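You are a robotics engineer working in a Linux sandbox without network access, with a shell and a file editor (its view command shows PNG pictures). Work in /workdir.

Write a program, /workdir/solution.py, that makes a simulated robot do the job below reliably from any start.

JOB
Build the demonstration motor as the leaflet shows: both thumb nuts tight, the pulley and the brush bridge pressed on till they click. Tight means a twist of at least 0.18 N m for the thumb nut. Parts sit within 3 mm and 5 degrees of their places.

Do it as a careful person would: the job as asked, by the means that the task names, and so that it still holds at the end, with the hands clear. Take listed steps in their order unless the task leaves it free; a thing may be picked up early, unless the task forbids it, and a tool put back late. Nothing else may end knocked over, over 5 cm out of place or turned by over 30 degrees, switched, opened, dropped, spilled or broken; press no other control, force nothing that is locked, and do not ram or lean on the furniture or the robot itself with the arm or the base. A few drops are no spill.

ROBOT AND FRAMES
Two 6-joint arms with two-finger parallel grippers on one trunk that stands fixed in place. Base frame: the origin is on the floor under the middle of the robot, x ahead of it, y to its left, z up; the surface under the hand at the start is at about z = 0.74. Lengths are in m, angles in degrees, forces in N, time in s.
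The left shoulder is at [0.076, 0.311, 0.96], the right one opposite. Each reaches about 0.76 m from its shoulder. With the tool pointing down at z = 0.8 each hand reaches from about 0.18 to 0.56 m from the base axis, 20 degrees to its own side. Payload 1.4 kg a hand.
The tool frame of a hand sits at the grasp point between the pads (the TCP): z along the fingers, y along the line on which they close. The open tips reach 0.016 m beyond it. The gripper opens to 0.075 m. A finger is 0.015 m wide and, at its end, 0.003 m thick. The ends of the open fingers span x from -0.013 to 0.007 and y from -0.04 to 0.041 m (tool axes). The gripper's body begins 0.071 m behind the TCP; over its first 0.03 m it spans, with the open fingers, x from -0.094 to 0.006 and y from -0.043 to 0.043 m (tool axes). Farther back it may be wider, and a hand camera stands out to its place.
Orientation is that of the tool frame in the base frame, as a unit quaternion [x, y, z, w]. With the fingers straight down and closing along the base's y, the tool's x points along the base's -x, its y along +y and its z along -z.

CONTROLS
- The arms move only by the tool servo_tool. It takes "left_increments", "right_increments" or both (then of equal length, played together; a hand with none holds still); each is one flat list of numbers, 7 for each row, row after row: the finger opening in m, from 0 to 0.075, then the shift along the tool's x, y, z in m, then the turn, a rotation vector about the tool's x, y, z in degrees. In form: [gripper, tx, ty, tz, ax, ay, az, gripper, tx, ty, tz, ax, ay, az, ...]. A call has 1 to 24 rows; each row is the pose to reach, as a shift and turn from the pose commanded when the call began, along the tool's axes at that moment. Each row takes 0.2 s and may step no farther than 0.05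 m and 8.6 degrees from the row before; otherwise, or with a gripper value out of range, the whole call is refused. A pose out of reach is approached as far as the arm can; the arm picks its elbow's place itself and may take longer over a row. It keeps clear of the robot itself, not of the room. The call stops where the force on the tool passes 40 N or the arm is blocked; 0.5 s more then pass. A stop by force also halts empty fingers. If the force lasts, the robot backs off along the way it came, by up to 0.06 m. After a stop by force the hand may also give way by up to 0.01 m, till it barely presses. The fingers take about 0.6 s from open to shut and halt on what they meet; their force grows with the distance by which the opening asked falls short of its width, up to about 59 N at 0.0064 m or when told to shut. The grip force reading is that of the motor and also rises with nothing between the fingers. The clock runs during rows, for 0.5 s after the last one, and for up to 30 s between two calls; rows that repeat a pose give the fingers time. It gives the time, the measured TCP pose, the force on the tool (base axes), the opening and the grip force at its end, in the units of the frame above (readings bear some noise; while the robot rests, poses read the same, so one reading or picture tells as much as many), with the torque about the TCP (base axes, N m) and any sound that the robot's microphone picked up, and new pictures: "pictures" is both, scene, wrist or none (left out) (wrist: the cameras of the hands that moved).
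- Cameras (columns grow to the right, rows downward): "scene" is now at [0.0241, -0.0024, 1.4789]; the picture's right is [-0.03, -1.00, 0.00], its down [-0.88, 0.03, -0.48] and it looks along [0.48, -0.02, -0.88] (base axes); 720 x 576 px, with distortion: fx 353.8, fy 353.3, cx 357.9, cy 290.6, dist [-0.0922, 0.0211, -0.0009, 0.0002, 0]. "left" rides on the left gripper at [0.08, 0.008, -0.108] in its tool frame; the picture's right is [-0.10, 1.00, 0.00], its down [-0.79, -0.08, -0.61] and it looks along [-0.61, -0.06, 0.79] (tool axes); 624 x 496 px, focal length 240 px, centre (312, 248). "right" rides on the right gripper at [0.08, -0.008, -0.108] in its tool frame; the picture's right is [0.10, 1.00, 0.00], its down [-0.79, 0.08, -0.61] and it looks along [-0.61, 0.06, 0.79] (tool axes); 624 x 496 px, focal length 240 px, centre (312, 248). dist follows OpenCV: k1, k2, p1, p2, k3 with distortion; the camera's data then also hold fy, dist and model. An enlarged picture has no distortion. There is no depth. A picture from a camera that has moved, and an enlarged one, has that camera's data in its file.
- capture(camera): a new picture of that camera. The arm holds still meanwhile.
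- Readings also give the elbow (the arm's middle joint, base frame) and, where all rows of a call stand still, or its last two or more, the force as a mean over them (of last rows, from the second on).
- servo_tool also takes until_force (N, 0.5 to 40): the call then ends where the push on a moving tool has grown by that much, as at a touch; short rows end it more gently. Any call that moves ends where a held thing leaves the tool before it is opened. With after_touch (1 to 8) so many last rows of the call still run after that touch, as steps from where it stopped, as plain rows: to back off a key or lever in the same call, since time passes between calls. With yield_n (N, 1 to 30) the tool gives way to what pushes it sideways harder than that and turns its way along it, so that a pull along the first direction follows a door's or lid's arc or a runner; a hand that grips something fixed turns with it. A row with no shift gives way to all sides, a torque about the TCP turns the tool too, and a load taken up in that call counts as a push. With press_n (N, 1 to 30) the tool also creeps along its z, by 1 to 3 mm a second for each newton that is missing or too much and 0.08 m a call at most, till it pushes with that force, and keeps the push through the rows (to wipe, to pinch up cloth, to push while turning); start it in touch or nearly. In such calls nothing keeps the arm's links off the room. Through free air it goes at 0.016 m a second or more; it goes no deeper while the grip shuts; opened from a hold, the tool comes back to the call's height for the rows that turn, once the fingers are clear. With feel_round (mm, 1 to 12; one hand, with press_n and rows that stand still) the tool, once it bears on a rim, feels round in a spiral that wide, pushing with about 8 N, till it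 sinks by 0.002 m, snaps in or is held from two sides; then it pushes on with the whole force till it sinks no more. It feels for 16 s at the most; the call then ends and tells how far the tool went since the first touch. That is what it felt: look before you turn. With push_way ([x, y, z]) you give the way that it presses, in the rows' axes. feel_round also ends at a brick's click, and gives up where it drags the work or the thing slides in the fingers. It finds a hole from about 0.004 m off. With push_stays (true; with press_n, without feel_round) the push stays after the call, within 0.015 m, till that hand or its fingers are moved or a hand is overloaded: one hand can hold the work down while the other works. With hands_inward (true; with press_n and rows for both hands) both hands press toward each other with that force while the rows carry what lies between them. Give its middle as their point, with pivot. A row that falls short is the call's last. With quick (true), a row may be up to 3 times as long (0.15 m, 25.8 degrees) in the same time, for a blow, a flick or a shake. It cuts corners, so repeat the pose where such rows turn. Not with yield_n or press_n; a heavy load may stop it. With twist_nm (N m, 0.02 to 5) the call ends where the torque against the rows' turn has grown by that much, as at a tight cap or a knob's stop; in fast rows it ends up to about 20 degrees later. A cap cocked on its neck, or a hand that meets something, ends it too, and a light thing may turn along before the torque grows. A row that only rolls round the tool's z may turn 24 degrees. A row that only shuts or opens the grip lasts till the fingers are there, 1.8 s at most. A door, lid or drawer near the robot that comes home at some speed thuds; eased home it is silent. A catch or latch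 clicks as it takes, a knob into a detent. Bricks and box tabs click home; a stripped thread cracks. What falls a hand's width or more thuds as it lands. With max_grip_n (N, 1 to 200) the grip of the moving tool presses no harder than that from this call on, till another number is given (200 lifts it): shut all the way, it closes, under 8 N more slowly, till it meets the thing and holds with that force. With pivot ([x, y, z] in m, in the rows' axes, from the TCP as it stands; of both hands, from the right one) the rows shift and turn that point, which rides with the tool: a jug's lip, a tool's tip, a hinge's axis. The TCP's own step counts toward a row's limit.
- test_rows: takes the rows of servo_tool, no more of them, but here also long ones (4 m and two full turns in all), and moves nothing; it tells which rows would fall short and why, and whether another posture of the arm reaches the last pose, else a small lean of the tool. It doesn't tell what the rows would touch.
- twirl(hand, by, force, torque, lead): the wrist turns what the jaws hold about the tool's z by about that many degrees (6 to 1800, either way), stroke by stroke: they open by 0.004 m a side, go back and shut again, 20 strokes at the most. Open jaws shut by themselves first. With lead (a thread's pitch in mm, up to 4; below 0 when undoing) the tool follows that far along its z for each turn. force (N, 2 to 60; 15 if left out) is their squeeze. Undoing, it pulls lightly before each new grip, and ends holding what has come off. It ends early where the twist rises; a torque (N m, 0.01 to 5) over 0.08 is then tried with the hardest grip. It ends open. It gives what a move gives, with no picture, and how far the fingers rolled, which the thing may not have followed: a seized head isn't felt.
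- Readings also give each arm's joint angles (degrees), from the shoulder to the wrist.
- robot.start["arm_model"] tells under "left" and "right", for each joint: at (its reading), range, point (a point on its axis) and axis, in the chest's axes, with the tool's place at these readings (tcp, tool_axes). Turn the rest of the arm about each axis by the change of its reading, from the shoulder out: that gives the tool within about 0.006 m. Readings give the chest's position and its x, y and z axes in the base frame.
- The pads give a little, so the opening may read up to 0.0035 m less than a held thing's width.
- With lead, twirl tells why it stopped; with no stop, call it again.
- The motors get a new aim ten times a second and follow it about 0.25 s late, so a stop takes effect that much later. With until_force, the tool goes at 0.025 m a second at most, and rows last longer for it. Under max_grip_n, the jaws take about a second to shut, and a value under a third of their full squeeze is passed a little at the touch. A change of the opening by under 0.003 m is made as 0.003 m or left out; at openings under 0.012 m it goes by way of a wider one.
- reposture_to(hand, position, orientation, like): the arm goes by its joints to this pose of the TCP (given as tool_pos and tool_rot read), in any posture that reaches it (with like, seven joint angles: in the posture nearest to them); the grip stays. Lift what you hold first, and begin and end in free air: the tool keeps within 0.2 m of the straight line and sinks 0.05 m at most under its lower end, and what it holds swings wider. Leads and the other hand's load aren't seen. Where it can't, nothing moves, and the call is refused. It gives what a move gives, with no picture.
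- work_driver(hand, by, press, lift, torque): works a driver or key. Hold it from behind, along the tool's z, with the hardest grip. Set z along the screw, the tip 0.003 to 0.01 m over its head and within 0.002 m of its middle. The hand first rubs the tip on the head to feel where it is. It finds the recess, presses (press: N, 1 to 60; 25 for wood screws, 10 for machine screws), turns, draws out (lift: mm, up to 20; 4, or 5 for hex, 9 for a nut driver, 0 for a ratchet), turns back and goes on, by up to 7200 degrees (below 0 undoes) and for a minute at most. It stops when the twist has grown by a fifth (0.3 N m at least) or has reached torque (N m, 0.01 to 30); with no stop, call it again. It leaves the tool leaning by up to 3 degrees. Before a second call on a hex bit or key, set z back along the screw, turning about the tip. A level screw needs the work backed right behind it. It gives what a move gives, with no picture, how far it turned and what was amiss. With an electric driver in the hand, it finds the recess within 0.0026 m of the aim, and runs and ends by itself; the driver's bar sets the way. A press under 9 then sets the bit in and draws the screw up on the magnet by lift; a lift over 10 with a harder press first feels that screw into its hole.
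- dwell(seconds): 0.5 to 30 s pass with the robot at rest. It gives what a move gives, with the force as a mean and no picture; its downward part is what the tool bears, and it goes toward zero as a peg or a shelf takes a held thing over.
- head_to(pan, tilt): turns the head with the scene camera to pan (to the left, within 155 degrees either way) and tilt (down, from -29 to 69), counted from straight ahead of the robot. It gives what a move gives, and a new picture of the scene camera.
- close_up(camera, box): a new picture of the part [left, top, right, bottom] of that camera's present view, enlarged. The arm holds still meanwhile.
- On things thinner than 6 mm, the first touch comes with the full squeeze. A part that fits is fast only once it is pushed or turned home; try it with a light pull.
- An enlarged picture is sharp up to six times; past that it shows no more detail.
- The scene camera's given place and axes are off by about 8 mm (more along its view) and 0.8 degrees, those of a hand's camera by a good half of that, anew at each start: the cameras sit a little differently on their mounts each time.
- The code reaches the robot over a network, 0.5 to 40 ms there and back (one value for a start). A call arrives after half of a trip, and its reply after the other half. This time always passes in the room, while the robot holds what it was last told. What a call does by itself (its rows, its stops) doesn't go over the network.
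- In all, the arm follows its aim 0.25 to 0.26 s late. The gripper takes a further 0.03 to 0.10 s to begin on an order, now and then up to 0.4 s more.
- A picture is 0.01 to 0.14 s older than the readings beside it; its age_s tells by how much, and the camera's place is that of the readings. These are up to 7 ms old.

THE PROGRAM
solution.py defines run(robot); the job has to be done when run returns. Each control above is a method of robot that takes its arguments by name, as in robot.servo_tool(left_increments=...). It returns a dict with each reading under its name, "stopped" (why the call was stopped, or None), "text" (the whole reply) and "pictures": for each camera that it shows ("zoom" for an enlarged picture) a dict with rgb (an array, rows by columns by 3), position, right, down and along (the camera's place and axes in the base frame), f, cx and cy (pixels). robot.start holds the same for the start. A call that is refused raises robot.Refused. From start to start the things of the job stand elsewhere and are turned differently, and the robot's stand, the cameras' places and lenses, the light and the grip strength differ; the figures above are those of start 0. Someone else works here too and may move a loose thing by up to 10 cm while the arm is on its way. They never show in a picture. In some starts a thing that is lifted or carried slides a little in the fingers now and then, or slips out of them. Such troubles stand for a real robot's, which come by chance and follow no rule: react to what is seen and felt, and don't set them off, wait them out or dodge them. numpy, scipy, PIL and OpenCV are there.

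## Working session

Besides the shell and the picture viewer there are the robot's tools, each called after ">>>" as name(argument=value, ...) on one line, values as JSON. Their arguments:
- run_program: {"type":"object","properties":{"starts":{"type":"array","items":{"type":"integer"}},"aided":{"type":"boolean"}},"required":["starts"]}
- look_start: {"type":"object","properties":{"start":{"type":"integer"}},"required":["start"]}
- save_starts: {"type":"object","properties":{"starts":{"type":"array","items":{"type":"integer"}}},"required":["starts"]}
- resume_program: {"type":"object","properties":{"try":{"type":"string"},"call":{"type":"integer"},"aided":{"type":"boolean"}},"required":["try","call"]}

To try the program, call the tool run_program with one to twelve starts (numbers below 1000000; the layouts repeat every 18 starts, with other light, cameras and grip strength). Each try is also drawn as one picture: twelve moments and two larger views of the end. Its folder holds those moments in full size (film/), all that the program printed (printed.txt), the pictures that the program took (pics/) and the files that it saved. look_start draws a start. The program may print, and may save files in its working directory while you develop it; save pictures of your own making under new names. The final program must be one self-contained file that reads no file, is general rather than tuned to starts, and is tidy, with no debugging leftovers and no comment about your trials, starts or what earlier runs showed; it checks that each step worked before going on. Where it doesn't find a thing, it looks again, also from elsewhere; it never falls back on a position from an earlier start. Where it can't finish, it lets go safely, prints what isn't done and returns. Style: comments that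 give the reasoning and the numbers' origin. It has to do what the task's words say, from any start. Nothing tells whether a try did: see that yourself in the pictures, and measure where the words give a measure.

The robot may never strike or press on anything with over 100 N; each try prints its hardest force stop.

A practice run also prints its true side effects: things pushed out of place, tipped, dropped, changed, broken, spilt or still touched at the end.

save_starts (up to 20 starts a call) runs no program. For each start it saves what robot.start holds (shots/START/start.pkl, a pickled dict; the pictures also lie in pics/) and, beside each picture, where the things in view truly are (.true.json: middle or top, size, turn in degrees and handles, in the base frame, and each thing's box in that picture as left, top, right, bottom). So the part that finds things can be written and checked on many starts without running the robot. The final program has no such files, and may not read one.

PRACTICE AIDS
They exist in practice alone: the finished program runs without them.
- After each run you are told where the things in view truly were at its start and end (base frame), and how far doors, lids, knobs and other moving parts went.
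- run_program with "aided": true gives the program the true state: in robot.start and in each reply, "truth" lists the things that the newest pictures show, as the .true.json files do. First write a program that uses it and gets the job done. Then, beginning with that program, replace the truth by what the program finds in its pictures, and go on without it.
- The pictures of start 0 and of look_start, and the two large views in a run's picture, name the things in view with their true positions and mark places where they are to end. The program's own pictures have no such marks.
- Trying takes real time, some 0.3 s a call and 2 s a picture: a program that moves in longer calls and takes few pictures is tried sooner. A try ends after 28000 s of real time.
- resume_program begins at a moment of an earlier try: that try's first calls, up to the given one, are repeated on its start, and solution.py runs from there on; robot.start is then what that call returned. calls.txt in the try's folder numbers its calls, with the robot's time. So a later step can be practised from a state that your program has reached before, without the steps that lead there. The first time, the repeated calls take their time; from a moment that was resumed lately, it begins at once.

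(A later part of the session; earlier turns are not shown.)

```bash
cd /workdir && wc -l src/*.py exp/*.py && ./lg 017_start0 n037_base | tail -80
```

```text
   161 src/a_kin.py
   112 src/b_model.py
   186 src/c_parts.py
   243 src/d_vision.py
   276 src/e_world.py
   256 src/f_arm.py
   212 src/g_cell.py
   143 src/h_grasp.py
   254 src/i_job.py
   139 src/j_base.py
   180 src/k_insert.py
   239 src/l_build.py
    19 exp/an10.py
     8 exp/an11.py
    16 exp/an12.py
     6 exp/an13.py
    28 exp/an14.py
    11 exp/an3.py
    14 exp/an4.py
    19 exp/an5.py
    32 exp/an6.py
    29 exp/an7.py
    33 exp/an8.py
     7 exp/an9.py
     4 exp/an9b.py
    26 exp/c1.py
    16 exp/c2.py
    17 exp/c3.py
    31 exp/col.py
    22 exp/det.py
    83 exp/dev.py
    26 exp/e1.py
    20 exp/e10.py
    26 exp/e11.py
    29 exp/e2.py
    20 exp/e3.py
    14 exp/e4.py
    16 exp/e5.py
    12 exp/e6.py
    30 exp/e7.py
    19 exp/e8.py
     7 exp/e9.py
     4 exp/ed.py
     2 exp/full.py
    13 exp/g1.py
    28 exp/g2.py
    33 exp/g3.py
    14 exp/g4.py
    34 exp/g5.py
     9 exp/g6.py
    39 exp/g7.py
    10 exp/g8.py
    58 exp/h.py
    50 exp/k.py
    16 exp/lab.py
    19 exp/lay.py
    10 exp/mont.py
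    13 exp/plot.py
    18 exp/t1.py
     7 exp/t2.py
    19 exp/t3.py
     9 exp/t4.py
    10 exp/t5.py
    14 exp/t_kin.py
    29 exp/x.py
  3499 total
n037_base 0.85 98 [ 0.7 0.8 1.2 -0.1 0.4 0.2]
lined [20.7 -0.4 -0.2 -0.2 -0.2 -0.5]
 feed 0 [14.8 -0.4 -5.7 -0.4 0.3 -0. ] [-0.4 0.3 -0.4]
 feed 0 [12.2 -0.5 -2.6 -0.1 -0.2 -0.1] [ 2.7 1. -1.2]
 feed 1 [12.1 -0.4 -2.3 0.2 -0.7 -0.3] [ 2. 0.6 -1.2]
 feed wiggle 2 [12.5 5.9 4.8 1. -1.4 -0.3] [ 0.1 -1. -1.1]
BACK OFF
n038_held pulley 0.91 176 [ 0. 0. -0. -0.2 -0. -0. ]
n039_base 0.77 95 [ 1.5 0.2 0.5 -0.1 -0.9 0.1]
n040_held pulley 0.93 176 [ 0. 0. -0. -0. -0. 0.]
n041_base 0.88 95 [ 0.8 1.4 -0. 0.2 0.1 0.2]
lined [19.6 0.5 -0. -0.1 -0.4 -0.2]
 feed 0 [15.1 0.3 -1.6 -0.1 -0.3 -0.3] [ 2.3 0.7 -0.5]
 feed 0 [12.4 0.4 -1.2 0. -0.4 -0.1] [ 1.9 0.9 -1.5]
 feed 1 [12.2 0.7 -1.3 0.3 -0.6 -0.2] [ 2.5 -0.2 -0.4]
 feed wiggle 2 [12.1 5.4 3.2 1. -1.4 -0.3] [ 2.1 1.2 -0.1]
n042_held pulley 0.90 172 [ 0. -0. -0. 0.1 -0. 0. ]
n043_base 0.93 101 [0.1 0.6 0.5 0.3 0.1 0.4]
 feed look 3 [12.8 2.3 -1.9 0.3 -0.9 -0. ] [ 3.4 0.7 -1.1]
 feed wiggle 4 [13.5 1.5 4.1 0.7 -0.9 -0.5] [-0.6 0.1 -0.3]
 feed (1.3, 0) 5 [12.9 2.2 -1.9 0.4 -0.6 -0.2] [3.7 1.1 0. ]
 feed (-1.3, 0) 6 [12.6 1.6 -0.2 0.3 -0.6 -0.1] [ 2.1 1.3 -0.6]
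 feed (0, 1.3) 7 [12.3 1.9 0.1 0.2 -0.5 -0.2] [3.1 0.8 0.8]
 feed (0, -1.3) 0 [10.8 0.6 0.4 0.3 -0.5 -0.2] [ 2.4 1.1 -1.4]
 feed 0 [ 7.6 0.5 0.3 0.3 -0.4 -0. ] [2.8 0.8 0.6]
CHECKPOINT press_pulley call 396 sim 947 wall 944 cpu 14
 feed 0 [ 5. 0.7 0.1 0.2 -0.5 0.1] [1.2 0.8 0.1]
 feed 0 [ 2.6 0.3 0.5 0.4 -0.4 0.1] [ 1.4 0.7 -1. ]
 feed 0 [-0.9 0.6 0. 0.2 -0.4 0.2] [2.3 0.5 0.1]
 press 2 [-2.2 0.7 0.1 0.2 -0.1 -0.1] [ 3. -1.3 -1.2] False
 press 4 [-3.4 0. -0. 0.5 -0.4 0.1] [ 4.8 0.8 -1.2] False
 press 6 [-4.8 -0. 0.1 0.2 -0. -0.2] [ 7.7 0.1 -1.2] False
 press 8 [-5.8 0.1 0.1 0.4 -0.2 0. ] [ 9.3 -0.7 0.1] False
 press 10 [-6.7 -0.3 -0. 0.4 -0.1 0.2] [12.2 0. -0.4] False
 press 12 [-7.6 -0.2 0.1 0.4 -0. -0.2] [12.6 -0.4 -1.2] False
 press 14 [-8.4 -0.3 0.3 0.5 -0.2 0. ] [16.4 0.9 -1.1] False
 press 16 [-15.3 -1.7 0.1 -0. 1.2 0.1] [16.3 -1.2 0.2] False
 press 18 [-28.3 -2.1 0.5 -0.6 2.5 0.5] [17.4 -1.4 1. ] False
 press 20 [-109.8 -0.4 3.9 -2. 13.5 6.3] [ 6.7 0.2 -0.8] False
n044_base 0.24 141 [-1.2 3. 0.1 0.4 -0. 3.8]
TROUBLE the base is not where it was
base 0.19 [ 2.2 -2. 0.2 0.1 -0. 1.4]
base 0.56 [-3.6 1.9 -0.2 0. -0.1 3.4]
n045_base 0.80 380 [ 1.2 1.8 0.4 0.8 -0.4 0.2]
n046_seated pulley 0.80 202 [0.1 0.4 0.1] [-1.6 -0.1 -0.1]
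CHECKPOINT 7 call 425 sim 982 wall 1014 cpu 16
 opt 21.8 1.5
 opt 42.2 2.2
 opt -5.4 2.1
 opt 61.8 1.1
 opt -90.0 3.5
 opt -20.8 1.5
 opt -25.7 1.0
 opt -17.5 2.2
 opt -31.8 3.4
 opt -16.4 1.6
n047_base 0.90 256 [ 1.6 0.6 0.4 0.4 -0.3 0.1]
 at [-0.2 0.4 1.3 -0.2 0.4 0. ] [ 0.4 -0.7 2.4]
 squeeze 10 0.0425 8.4 False [ 0.1 2. 1.7 -0.6 0.3 -0.1] [ 0.08 -0.08 2.86]
 squeeze 15 0.0417 13.3 False [ 0.3 1.7 1.6 -0.6 0.4 -0.3] [-0.98 -1.07 3.46]
 squeeze 20 0.0413 17.3 False [ 0.4 1.4 1.2 -0.6 0.4 -0.9] [-1.24 -1.31 4.36]
 squeeze 25 0.041 21.8 False [ 0.6 1.1 1.2 -0.4 0.6 -1. ] [-1.75 -1.86 5.82]
 squeeze 30 0.0406 26.0 False [ 0.4 1. 1. -0.1 0.8 -1.5] [-1.07 -1.49 3.97]
 squeeze 40 0.0402 32.9 False [ 0.6 0.6 1.1 -0.3 0.8 -1.9] [-1.14 -0.7 4.01]
 squeeze 200 0.0386 50.5 False [ 1.5 0.3 1. 0.1 1.4 -3.4] [-2.49 -2.13 4.67]
n048_base 0.90 260 [ 2.6 0.6 0.5 0.5 -0.2 -0.2]
n049_seated pulley 0.71 138 [-0.8 0.2 0.2] [ 0.1 -0.3 0.6]
CHECKPOINT 7b call 447 sim 1011 wall 1053 cpu 16
Traceback (most recent call last):
 File "solution.py", line 2448, in guarded
 try: f()
 ~^^
 File "solution.py", line 2476, in go
 c.travel(arm,shifted(w.at(w.yaws[0]),0.035*UP)); w.base=c.base_seen(arm,w.at(0)[:3,3]); arm.approach(w.at(w.yaws[0]),UP,0.02,0.008,0)
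 ~~~~~~^^^
IndexError: list index out of range
```

```bash
cd /workdir && cat exp/x.py && cat exp/full.py && cat exp/k.py && cat mk.sh lg
```

```text
class X(Builder):
    def tighten(self, part):
        super().tighten(part)
def squeeze_test(c, part):
    arm=c.arms[1]; base=c.world.base.T
    opts=[base@pose((0.0815,-0.005,0.0575+0.016))@rot('z',yaw)@DOWN@rot('y',t) for yaw in (90,270) for t in (0,-15,15,-30,30)]
    for T in opts: log('  opt',round(float(arm.spare(T)),1),round(c.room(arm,T,0.056)/MM,1))
    T=max(opts,key=lambda T:min(arm.spare(T),15)+3000*min(c.room(arm,T,0.056),0.004))
    arm.grip(0.056); c.travel(arm,shifted(T,0.04*UP)); b=c.base_seen(arm,part.middle); T=b@inv(base)@T
    arm.approach(T,UP,0.025,0.015,0.007,0); log('  at',six(inv(T)@arm.T),arm.force); keep(arm.look(part.middle,0.05),'sq0')
    for f in (10,15,20,25,30,40,200):
        arm.clicked=False; w=arm.grip(0.0,f); log('  squeeze',f,w,arm.reply['right_finger_force'],arm.clicked,six(inv(T)@arm.T),arm.force)
        if arm.clicked: break
    keep(arm.look(part.middle,0.05),'sq1'); arm.grip(0.056); c.rise(arm); c.examine(arm,part)
def run(robot):
    c=X(Counted(robot)); restore(c,'/workdir/runs/015_start0/cp_4.pkl')
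    def go():
        for i in (5,6):
            c.persist(c.fit_part,SEATS[i]); mark(c,str(i))
        c.persist(c.fit_part,SEATS[7]); mark(c,'7')
        part=[p for p in c.world.parts if p.kind is PULLEY][0]
        if not part.fastened: squeeze_test(c,part)
        c.park(); mark(c,'7b')
        seat=SEATS[5]; arm=c.arms[0]; w=Wrench(arm,seat,c.world.base.T); arm.grip(w.WIDE)
        c.travel(arm,shifted(w.at(w.yaws[0]),0.035*UP)); w.base=c.base_seen(arm,w.at(0)[:3,3]); arm.approach(w.at(w.yaws[0]),UP,0.02,0.008,0)
        for tq in (0.36,0.5,0.7,0.9,1.2):
            if not w.draw_tight(tq): break
        w.go_back(); c.rise(arm); c.park()
    guarded(go)
def run(robot):
    c=Builder(Counted(robot)); guarded(c.build)
import time, pickle, os, traceback
np.set_printoptions(precision=2, suppress=True, linewidth=200)
LOG=open('log.txt','w'); T0=time.time(); WALL=2600
def log(*a): print(*a,file=LOG,flush=True)
def six(T): return np.r_[T[:3,3]*1000,np.degrees(rotvec(T))].round(1)
def keep(v,tag,extra=None):
    cv2.imwrite(tag+'.png',v.rgb[:,:,::-1]); pickle.dump(dict(f=v.f,cx=v.c[0]+.5,cy=v.c[1]+.5,position=v.T[:3,3],right=v.T[:3,0],down=v.T[:3,1],along=v.T[:3,2],r=extra),open(tag+'.pkl','wb'))
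def down(p,yaw=0,tilt=0): return pose(p)@rot('z',yaw)@DOWN@rot('y',tilt)
NOTE=[0]
def note(tag,view,things,*a):
    NOTE[0]+=1; name='n%03d_%s'%(NOTE[0],tag); log(name,*a); keep(view,name,dict(things=[T for _,T in things],white=view.white,name=a[0]))
    im=np.ascontiguousarray((255*(view.rgb[:,:,::-1]/255.)**0.7).astype(np.uint8))
    for sh,T in things[:1]:
        if T is not None:
            for u in in_sight(sh,T,view,things[1:])[1]: cv2.circle(im,tuple(int(x) for x in u*16),14,(0,255,0),-1,cv2.LINE_AA,4)
    cv2.imwrite(name+'.jpg',im)
class Halt(BaseException): pass
class Counted:
    def __init__(s,robot): s.r=robot; s.start=robot.start; s.n=0; s.Refused=robot.Refused; s.t=0
    def __getattr__(s,k):
        def f(**a):
            if time.time()-T0>WALL or os.path.exists('/workdir/STOP'): raise Halt()
            s.n+=1; r=getattr(s.r,k)(**a); s.t=r.get('time_s',s.t)
            x=[l for l in r.get('text','').split('\n') if l.strip() and 'joints allow' not in l and not l.startswith(('left_','right_','chest','head','time'))]
            if x and k not in('close_up','capture','head_to'): log('  SAYS',s.n,k,x)
            return r
        return f
def mark(c,tag):
    w=c.world; S=dict(levelled=c.levelled,white=c.white,scene=c.scene,table=w.table,boards=[(b.high,T) for b,T in w.boards],cradle=w.cradle and w.cradle[1],leaflet=w.leaflet and (w.leaflet[0].__dict__,w.leaflet[1]),base=w.base.T,
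      parts=[(p.T,p.seat and SEATS.index(p.seat)) for p in w.parts],fastened=[p.fastened for p in w.parts],arms=[dict(errors=a.errors,opening=a.opening,bias=a.bias,command=a.command,strained=a.strained,white=a.white,grasp=a.grasp) for a in c.arms],
      loads=[a.load and (w.parts.index(a.load),a.hold.__dict__) for a in c.arms],q=[a.q for a in c.arms])
    pickle.dump(S,open(f'cp_{tag}.pkl','wb')); log('CHECKPOINT',tag,'call',c.robot.n,'sim %.0f wall %.0f cpu %.0f'%(c.robot.t,time.time()-T0,time.process_time()))
def restore(c,path):
    S=pickle.load(open(path,'rb')); w=c.world; c.levelled,c.white,c.scene,w.table,w.base.T=S['levelled'],S['white'],S['scene'],S['table'],S['base']
    for h,T in S['boards']: b=Shape(10); b.box(-h[0]/MM,h[0]/MM,-h[1]/MM,h[1]/MM,0,6); w.boards.append((b.done(),T))
    if S['cradle'] is not None: w.cradle=CRADLE,S['cradle']
    if S['leaflet']: b=Shape(); b.__dict__=S['leaflet'][0]; w.leaflet=b,S['leaflet'][1]
    for p,(T,i) in zip(w.parts,S['parts']): p.T=T; p.seat=None if i is None else SEATS[i]; p.on_base=p.seat and p.seat.T
    for p,f in zip(w.parts,S.get('fastened',())): p.fastened=f
    w.walls=w.table[w.table[:,0]>-0.5]
    for a in c.arms: a.walls=w.walls
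    for a,d in zip(c.arms,S['arms']): a.__dict__.update(d)
    for a,l in zip(c.arms,S.get('loads',())):
        if l: a.load=w.parts[l[0]]; a.load.held=True; a.hold=Hold(**l[1])
    return S
def guarded(f):
    try: f()
    except Halt: log('HALTED'); print('watchdog')
    except Trouble as e: log('GAVE UP',e); print('gave up',e)
    except Exception: log(traceback.format_exc()); print('CRASH')
#!/bin/bash
cat /workdir/src/*.py /workdir/exp/k.py "$@" > /workdir/solution.py && python3 -c "import ast;ast.parse(open('/workdir/solution.py').read())"
#!/bin/bash
# lg RUN [from-regex] [n]
sed 's/  */ /g; s/np.float64//g' runs/$1/log.txt | grep -v 'joints allow a turn about the tool.s z of: [^,]*, [^,]*$' | grep -v "'stops so far: [0-9]*'\]$" | sed 's/"[a-z]* joints allow[^"]*",* *//' | grep -v '^cal\|^drag\|^sync' | cut -c1-200 | awk -v p="${2:-.}" '$0~p{f=1} f' | head -${3:-100}
```

```bash
cd /workdir && cat src/k_insert.py src/l_build.py
```

```text
# ---------------------------------------------------------------- putting a part in its seat

class Insertion:
    """Brings the part in a hand along its line into its seat. Each look measures the part and the
    base with the same camera, so the arm's own errors drop out, all but a millimetre or two."""

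    # What to do each time that the part sticks: wiggle it, look again, or set it on anew so many mm aside.
    REMEDIES = ('wiggle', 'look', 'wiggle', (1.3, 0), (-1.3, 0), (0, 1.3), (0, -1.3), 'wiggle', (2.4, 0), (-2.4, 0), (0, 2.4), (0, -2.4))

    def __init__(self, cell, arm, seat, place):
        self.cell, self.arm, self.seat, self.place = cell, arm, seat, place     # place: the seat, turned as suits the grip
        self.aside = np.zeros(3)
        self.aim(cell.world.base.T)

    def aim(self, base):
        self.base, self.G, self.out = base, base @ self.place @ inv(self.arm.grasp), base[:3, :3] @ self.seat.out
        self.nose = apply(inv(self.G) @ base, self.seat.T[:3, 3])       # what enters first, in the tool's frame

    def look(self):
        self.cell.inspect(self.arm)
        self.aim(self.cell.base_seen(self.arm, apply(self.cell.world.base.T, self.seat.T[:3, 3])))

    def left(self):
        return (apply(self.arm.T, self.nose) - apply(self.G, self.nose)) @ self.out

    def at(self, left):
        return shifted(self.G, left * self.out + self.aside)

    def state(self):
        return np.r_[(apply(self.arm.T, self.nose) - apply(self.G, self.nose)) @ self.cell.world.base.T[:3, :3] / MM, np.degrees(rotvec(self.arm.T @ inv(self.G))) @ self.cell.world.base.T[:3, :3]].round(1)

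    def line_up(self):
        """From clear of everything to 3 mm before the first touch."""
        arm, entry, self.aside = self.arm, self.seat.entry, np.zeros(3)
        self.look()
        if not (arm.reaches(self.G, -2) and arm.reaches(self.at(self.left()), -2)):
            raise Trouble('the %s lies badly in the fingers' % self.seat.kind.name)
        arm.move(self.at(self.left() - 0.004), learn=True)
        if self.left() > entry + 0.04:                  # magnets and bridge pass close by the armature
            self.trim(0.001)
        arm.approach(self.G, self.out, *np.arange(self.left() - 0.008, entry + 0.02, -0.016), entry + 0.014, entry + 0.009)
        self.look()
        arm.approach(self.G, self.out, entry + 0.005)
        self.trim(0.0007)
        log('lined', self.state())

    def trim(self, within):
        for _ in range(3):
            beside, change = self.arm.steer(self.G, self.nose, self.out)
            if beside < within and np.abs(change).max() < 0.6:
                break
            self.arm.follow([self.arm.q + 0.8 * change])

    def feed(self, depth, tries=len(REMEDIES), near=0.0):
        """Goes on till no more than depth (m) is left, pushing with about 4 N at most; within near
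        (m) of its seat it tries only three remedies. Returns whether it got there."""
        arm, stuck = self.arm, 0
        for _ in range(45):
            before = self.left()
            if before < depth or stuck > (3 if before < near else tries) or arm.steer(self.G, self.nose, self.out)[0] > 0.007:
                break
            if stuck:
                remedy = self.REMEDIES[stuck - 1]
                before += self.free(remedy, before)
                stuck = 0 if before - self.left() > 0.0012 else stuck + 1
            else:
                remedy, step = '', min(0.012 if before < self.seat.entry - 0.014 else 0.005, before + 0.003)
                arm.move(self.at(before - step), 0.03, bear=1.0 - 0.5 * (before < near))
                stuck = int(before - self.left() < 0.45 * step)
            log('  feed', remedy, stuck, self.state(), arm.force)
        return self.left() < max(depth, near)

    def free(self, remedy, left):
        """Tries to free a part that sticks. Returns by how much a new look has changed what is left."""
        arm, change = self.arm, 0.0
        if remedy == 'wiggle':
            arm.wiggle(arm.steer(self.at(0), self.nose, self.out, 0.001)[1], self.nose, self.out, 1.3, 0.15, 2.5)
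            return change
        if remedy == 'look':
            self.look()
            change, remedy = self.left() - left, (0, 0)
        # A picture tells least along the camera's line of sight, so that way is tried first.
        first = unit(np.cross(self.G[:3, 1], self.out))
        self.aside = (remedy[0] * first + remedy[1] * np.cross(self.out, first)) * MM
        arm.move(self.at(left + change + 0.0035), 0.03)
        arm.move(self.at(left + change - 0.004), 0.015)
        return change

    def back_off(self):
        for pull in (0, 0, 2, 4, 6):
            if self.left() < self.seat.clear - 0.006:
                self.arm.move(self.at(self.seat.clear), 0.04, push=pull * self.out)
        self.arm.follow([self.arm.q])

    def lower(self):
        """Seats a part that only has to rest in its place. The last millimetres it finds by its weight."""
        if not self.feed(0.0012, near=0.0065 if self.seat.kind is ARMATURE else 0.0045):
            return False
        self.arm.move(self.at(min(self.left(), 0.001) - 0.003), bear=0)
        log('  home', self.state(), self.arm.force)
        return True

    def press(self, most):
        """Pushes harder and harder, up to most (N), till the part clicks home."""
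        arm = self.arm
        for force in range(2, most + 1, 2):
            if not arm.clicked:
                arm.move(self.at(self.left() - 0.002), push=-force * self.out)
                log('  press', force, self.state(), arm.force, arm.clicked)
        arm.follow([arm.q] * 3)
        return arm.clicked


class Wrench:
    """Turns a thumb nut about its stud, stroke by stroke, with the fingers straight down."""

    TOOL = pose((0, 0, 0.021)) @ DOWN                   # fingertips 5 mm over the bar: on the nut's head, high or low
    WIDE = 0.048                                        # 11 mm a side clear of the nut

    def __init__(self, arm, seat, base, tool=TOOL):
        self.arm, self.seat, self.base, self.tool = arm, seat, base, tool
        # The longest run of yaws in reach, clockwise from above, in which the wrist rolls one way.
        yaws = np.arange(0, -720, -15)
        poses = np.array([self.at(yaw) for yaw in yaws])
        fine = np.minimum(arm.spare(poses), arm.spare(shifted(poses, 0.03 * UP))) > 4
        runs = [list(yaws[i:i + n]) for n in range(15, 0, -2) for i in range(24) if fine[i:i + n].all()]
        self.yaws = max(runs, key=lambda run: (len(run), min(arm.spare(self.at(yaw)) for yaw in run)), default=[])

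    def at(self, yaw):
        return self.base @ self.seat.T @ rot('z', yaw) @ self.tool

    def yaw(self):
        """The hand's yaw, counted as those of the stroke are."""
        middle = np.mean(self.yaws)
        return middle - wrap(yaw_of(self.at(middle) @ inv(self.arm.T)))

    def turn(self, yaws, push=0.0, **how):
        """Turns through these yaws while it pushes down (N). Returns whether the twist stopped it."""
        arm = self.arm
        commands, _ = arm.commands([arm.joints_for(self.at(yaw)) for yaw in yaws], -push * UP, 0)
        stopped = arm.send(commands + commands[-1:], quick=True, **how)
        log('  turn', round(self.yaw() - yaws[-1], 1), six(inv(self.at(self.yaw())) @ arm.T), arm.force, arm.torque, 'w %.1f' % (arm.width / MM), stopped)
        if stopped and 'torque grew' not in stopped:
            raise Trouble('the %s arm was stopped: %s' % (arm.hand, stopped))
        return bool(stopped)

    def go_back(self):
        self.arm.grip(self.WIDE)
        self.turn([yaw for yaw in self.yaws[::-1] if yaw > self.yaw() + 5] or self.yaws[:1])

    def take_hold(self, force):
        if abs(self.arm.grip(0.0, force) - 0.025) > 0.003:
            raise Trouble('the fingers don\'t close on the %s' % self.seat.name)

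    def run_down(self):
        """Spins the nut down in a light grip, which slips before it can do harm."""
        for stroke in range(2 + int(2700 / np.ptp(self.yaws))):
            self.take_hold(12)
            stopped = self.turn(self.yaws[1:], 2.0 * (stroke < 2), twist_nm=0.08)
            self.go_back()
            if stopped:
                return

    def draw_tight(self, torque):
        """Leans on the nut with this torque (N m) in the hardest grip, till it turns no more."""
        arm, still = self.arm, 0
        self.take_hold(200)
        for _ in range(40):
            before = self.yaw()
            if before < self.yaws[-1]:
                break
            arm.follow([arm.joints_for(self.at(before - 0.5))], push=(0, 0, 0, 0, 0, -torque))
            log('  tight', torque, round(self.yaw() - before, 2), round(self.yaw() - self.yaws[0], 1), six(inv(self.at(self.yaw())) @ arm.T), arm.force, arm.torque)
            still = still + 1 if before - self.yaw() < 0.25 else 0
            if still == 2:
                break
        arm.follow([arm.q])
        return still == 2


# ---------------------------------------------------------------- building the motor

TIGHT = 0.36        # N m: twice what is asked, since the joints' friction may take up to 0.15 of it


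class Builder(Mover):
    def fit_part(self, seat):
        """One step of the leaflet; after a trouble it goes on from where the part has got to."""
        part = next((part for part in self.world.parts if part.seat is seat), None) or self.mount(seat)
        if seat.kind is NUT and not part.fastened:
            self.tighten(part)
        self.confirm(part)

    def mount(self, seat):
        """Takes a part to its seat, by way of other grips if need be."""
        world = self.world
        for _ in range(9):
            parts = [part for part in world.parts if part.kind is seat.kind and not part.seat]
            if all(part.T is None for part in parts):
                self.sweep(parts[0])
            parts = [part for part in parts if part.on_base is not None] or [part for part in parts if part.T is not None]
            t = time.process_time()
            plans = [plan for plan in (self.plan(part, seat, False) for part in parts) if plan and plan[0] < 3.3]
            for part in sorted(parts, key=lambda part: -part.T[2, 2]):
                plans = plans or [plan for plan in [self.plan(part, seat)] if plan]
            part = min(plans, key=lambda plan: plan[0])[1][0][0].part if plans else parts[0]
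            neighbour = self.leaning_on(part) if plans else self.hindering(part, seat)
            if neighbour:
                self.put_aside(neighbour)
                continue
            if not plans:
                self.fetch_base()
                raise Trouble('no grip brings the %s to its place' % seat.kind.name)
            cost, moves = min(plans, key=lambda plan: plan[0])
            log('PLAN', seat.name, '%.1f' % cost, [(a.arm.hand[0], g.hold.lean, round(g.hold.width / MM), round(g.cost, 1), round(h.cost, 1)) for a, g, b, h in moves], 'cpu %.1f' % (time.process_time() - t))
            here, take, _, leave = moves[0]
            if len(moves) > 1:
                self.shift(moves[0])
            elif self.pick(here.arm, part, take):
                self.insert(here.arm, seat, leave)
                return part
        raise Trouble('the %s can\'t be brought to its place' % seat.kind.name)

    def loose(self, but):
        return [part for part in self.world.parts if part is not but and part.T is not None and part.on_base is None]

    def leaning_on(self, part):
        for other in self.loose(part) if lies_flat(part.kind, part.T, 10) else ():
            if other.kind is not ARMATURE and not lies_flat(other.kind, other.T, 10) and clearance(part.body, other.body) < 0.002:
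                return other

    def hindering(self, part, seat):
        """A loose part without which there would be a plan, or else a close neighbour."""
        place = seat.kind.shape, self.world.base.T @ seat.T
        others = sorted(self.loose(part), key=lambda other: min(clearance(part.body, other.body, 0.2), 0.6 * clearance(place, other.body, 0.3)))
        for other in others[:4]:
            T, other.T = other.T, None
            plan, other.T = self.plan(part, seat), T
            if plan:
                return other
        return next((other for other in others if clearance(part.body, other.body, 0.06) < 0.05), None)

    def insert(self, arm, seat, grip):
        part, base, self.trying = arm.load, self.world.base.T, grip.T
        place = inv(base) @ grip.T @ inv(grip.hold.G)
        if part.kind is NUT:                            # it goes on with the wrist turned back for the first stroke
            wrench = Wrench(arm, seat, base, inv(arm.grasp))
            if len(wrench.yaws) < 7:
                raise Trouble('the nut lies badly in the fingers')
            place = seat.T @ rot('z', wrench.yaws[0])
        job = Insertion(self, arm, seat, place)
        self.travel(arm, job.at(seat.clear))
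        for _ in range(4):
            job.line_up()
            if self.start_nut(job, wrench) if part.kind is NUT else self.press_on(job) if part.kind in (PULLEY, BRIDGE) else job.lower():
                part.seat, part.on_base, part.fastened = seat, seat.T, arm.clicked and part.kind in (PULLEY, BRIDGE)
                self.release(arm, Wrench.WIDE if part.kind is NUT else grip.opening)
                return self.world.move_base(self.world.base.T)
            log('BACK OFF')
            job.back_off()
        raise Trouble('the %s won\'t go in' % seat.name)

    def press_on(self, job):
        job.arm.clicked = False
        if not job.feed(job.seat.entry - 0.005):
            return False
        mark(self, 'press_' + job.seat.kind.name)
        job.feed(0.002, 3)
        job.press(20)
        return True

    def start_nut(self, job, wrench):
        """Sets the nut on its stud and gives it a first turn; a light pull tells if the thread has caught."""
        arm = job.arm
        if not job.feed(job.seat.entry - 0.001, 7):
            return False
        arm.move(job.at(job.left() - 0.003), 0.03)
        log('  on stud', job.state(), arm.force)
        wrench.base, wrench.tool = job.base, pose(job.left() * UP) @ inv(arm.grasp)
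        wrench.turn(wrench.yaws[1:], 3.0, twist_nm=0.15)
        height = arm.T[2, 3]
        arm.move(shifted(arm.T, 0.006 * UP), 0.03)
        log('  pull', round((arm.T[2, 3] - height) / MM, 1), arm.force)
        if arm.T[2, 3] - height < 0.003:
            return True
        wrench.tool = pose(0.015 * UP) @ wrench.tool
        arm.move(wrench.at(wrench.yaw()))
        wrench.turn(wrench.yaws[::-1])
        return False

    def tighten(self, part):
        seat, world = part.seat, self.world
        wrench = max((Wrench(arm, seat, world.base.T) for arm in self.arms), key=lambda w: len(w.yaws) + 4 * (w.arm is self.nearest(part)))
        if len(wrench.yaws) < 5:
            raise Trouble('no hand can turn the %s' % seat.name)
        arm, start = wrench.arm, wrench.yaws[0]
        self.park(*(other for other in self.arms if other is not arm))
        if arm.opening != Wrench.WIDE:
            arm.grip(Wrench.WIDE)
        self.travel(arm, shifted(wrench.at(start), 0.035 * UP))
        wrench.base, found = self.examine(arm, part)
        if found.support < 0.45:
            self.unseat(part, None)
        arm.approach(wrench.at(start), UP, 0.02, 0.008, 0)
        mark(self, 'nut_%d' % SEATS.index(seat))
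        wrench.run_down()
        for _ in range(3):
            if not part.fastened:
                part.fastened = wrench.draw_tight(TIGHT)
                wrench.go_back()
        self.rise(arm)
        if not part.fastened:
            raise Trouble('the %s doesn\'t get tight' % seat.name)

    def nearest(self, part):
        return min(self.arms, key=lambda arm: np.linalg.norm(arm.T[:3, 3] - part.middle))

    def examine(self, arm, part):
        """The base's pose and the fit of a part in its seat, as this arm's camera sees them."""
        kind, seat, world = part.kind, part.seat, self.world
        base = self.base_seen(arm, part.middle)
        view = arm.look(part.middle, kind.radius + 0.015, arm.white)
        others = [(shape, base @ inv(world.base.T) @ T) for shape, T in world.bodies([part])] + [(arm.shape(camera=False), arm.T)]
        found = Fit(None, -1)
        for out in (0, 0.004, 0.009):
            if found.support < 0.8:
                guess = shifted(base @ seat.T, base[:3, :3] @ seat.out * out)
                new = fit(kind.shape, guess, [view], others, 0.003, (guess, (0.002, 0.002, 0.002, 3, 3, 20 if kind.round else 3)))
                new = world.judge(kind, new, view, others)
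                found = new if new.support > found.support + 0.04 else found
        note('seated', view, [(kind.shape, found.T)] + others, kind.name, '%.2f' % found.support, found.count, (apply(inv(base) @ found.T, kind.middle) - apply(seat.T, kind.middle)).round(4) / MM, six(inv(base) @ found.T @ inv(seat.T))[3:])
        return base, found

    def vantages(self, part):
        """Arms and poses from which to look at a part on the base, each from another side."""
        options = [(arm, self.viewpoint(arm, part.middle, 0.19, yaw, tilt)) for arm in self.arms for tilt in (10, -15) for yaw in range(0, 360, 30)]
        options = [(arm, T) for arm, T in options if arm.reaches(T, 5) and self.room(arm, T) > 0.02]
        P, others, chosen = apply(part.T, part.kind.shape.filling), self.world.bodies([part]), []
        for arm, T in sorted(options, key=lambda o: hidden((o[1] @ o[0].mount)[:3, 3], P, others).mean() + 0.3 * gap(o[0].T, o[1])[0]):
            if all(gap(T, S)[1] > 50 for _, S in chosen):
                chosen.append((arm, T))
        return chosen[:2]

    def confirm(self, part):
        """Measures how a part sits, and looks from other sides before it believes bad news."""
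        kind, seat, arm, seen = part.kind, part.seat, self.nearest(part), []
        views = [(arm, None)] * int(np.linalg.norm(arm.T[:3, 3] - part.middle) < 0.13)
        for arm, T in itertools.chain(views, (view for _ in [0] for view in self.vantages(part))):
            if T is not None:
                self.park(*(other for other in self.arms if other is not arm))
                self.travel(arm, T)
            base, found = self.examine(arm, part)
            if found.support > 0.55:
                sits = aligned(kind, inv(base) @ found.T, seat.T)
                off = apply(sits, kind.middle) - apply(seat.T, kind.middle)
                if off @ seat.out < 0.0022 and np.linalg.norm(off) < 0.0035 and gap(sits, seat.T)[1] < 4:
                    return
                seen.append(sits)
        self.unseat(part, seen[-1] if seen else None)

    def unseat(self, part, on_base):
        name = part.seat.name
        part.seat, part.on_base, part.T, part.fastened = None, on_base, None, False
        self.world.move_base(self.world.base.T)
        raise Trouble('the %s doesn\'t sit in its place' % name)

    # ---- the whole job

    def prepare(self):
        self.first_look()
        for arm in self.arms:
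            self.calibrate(arm, 4)
            self.park(arm)

    def let_go(self):
        """Sets down whatever is held, and draws the empty hands up."""
        for arm in self.arms:
            if arm.load and arm.width < arm.hold.width - 0.006:
                arm.lose_load()
            if arm.load:
                arm.load.T = arm.T @ arm.grasp
                arm.move(shifted(arm.T, self.way_off(arm.load)))
                self.put_back(arm)
            elif arm.T[2, 3] < 0.9:
                arm.follow([arm.q])
                if arm.opening == 0:
                    arm.grip(min(OPEN, arm.width + 0.012))
                self.rise(arm, 0.06)

    def persist(self, step, *args):
        """Does a step; after a trouble it frees the hands, looks afresh and tries again."""
        for attempt in range(7):
            try:
                if attempt:
                    self.let_go()
                    if step != self.prepare:
                        self.look_again()
                return step(*args)
            except (Trouble, self.robot.Refused) as trouble:
                last = trouble
                if self.trying is not None:
                    self.shunned.append(self.trying)
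                self.trying = None
                print('Trying again:', trouble)
                log('TROUBLE', trouble)
        raise Trouble(last)

    def build(self):
        self.persist(self.prepare)
        mark(self, 'cal')
        self.persist(self.fetch_base)
        mark(self, 'base')
        for seat in SEATS:
            self.shunned = []
            self.persist(self.fit_part, seat)
            mark(self, str(SEATS.index(seat)))
        self.park()
```

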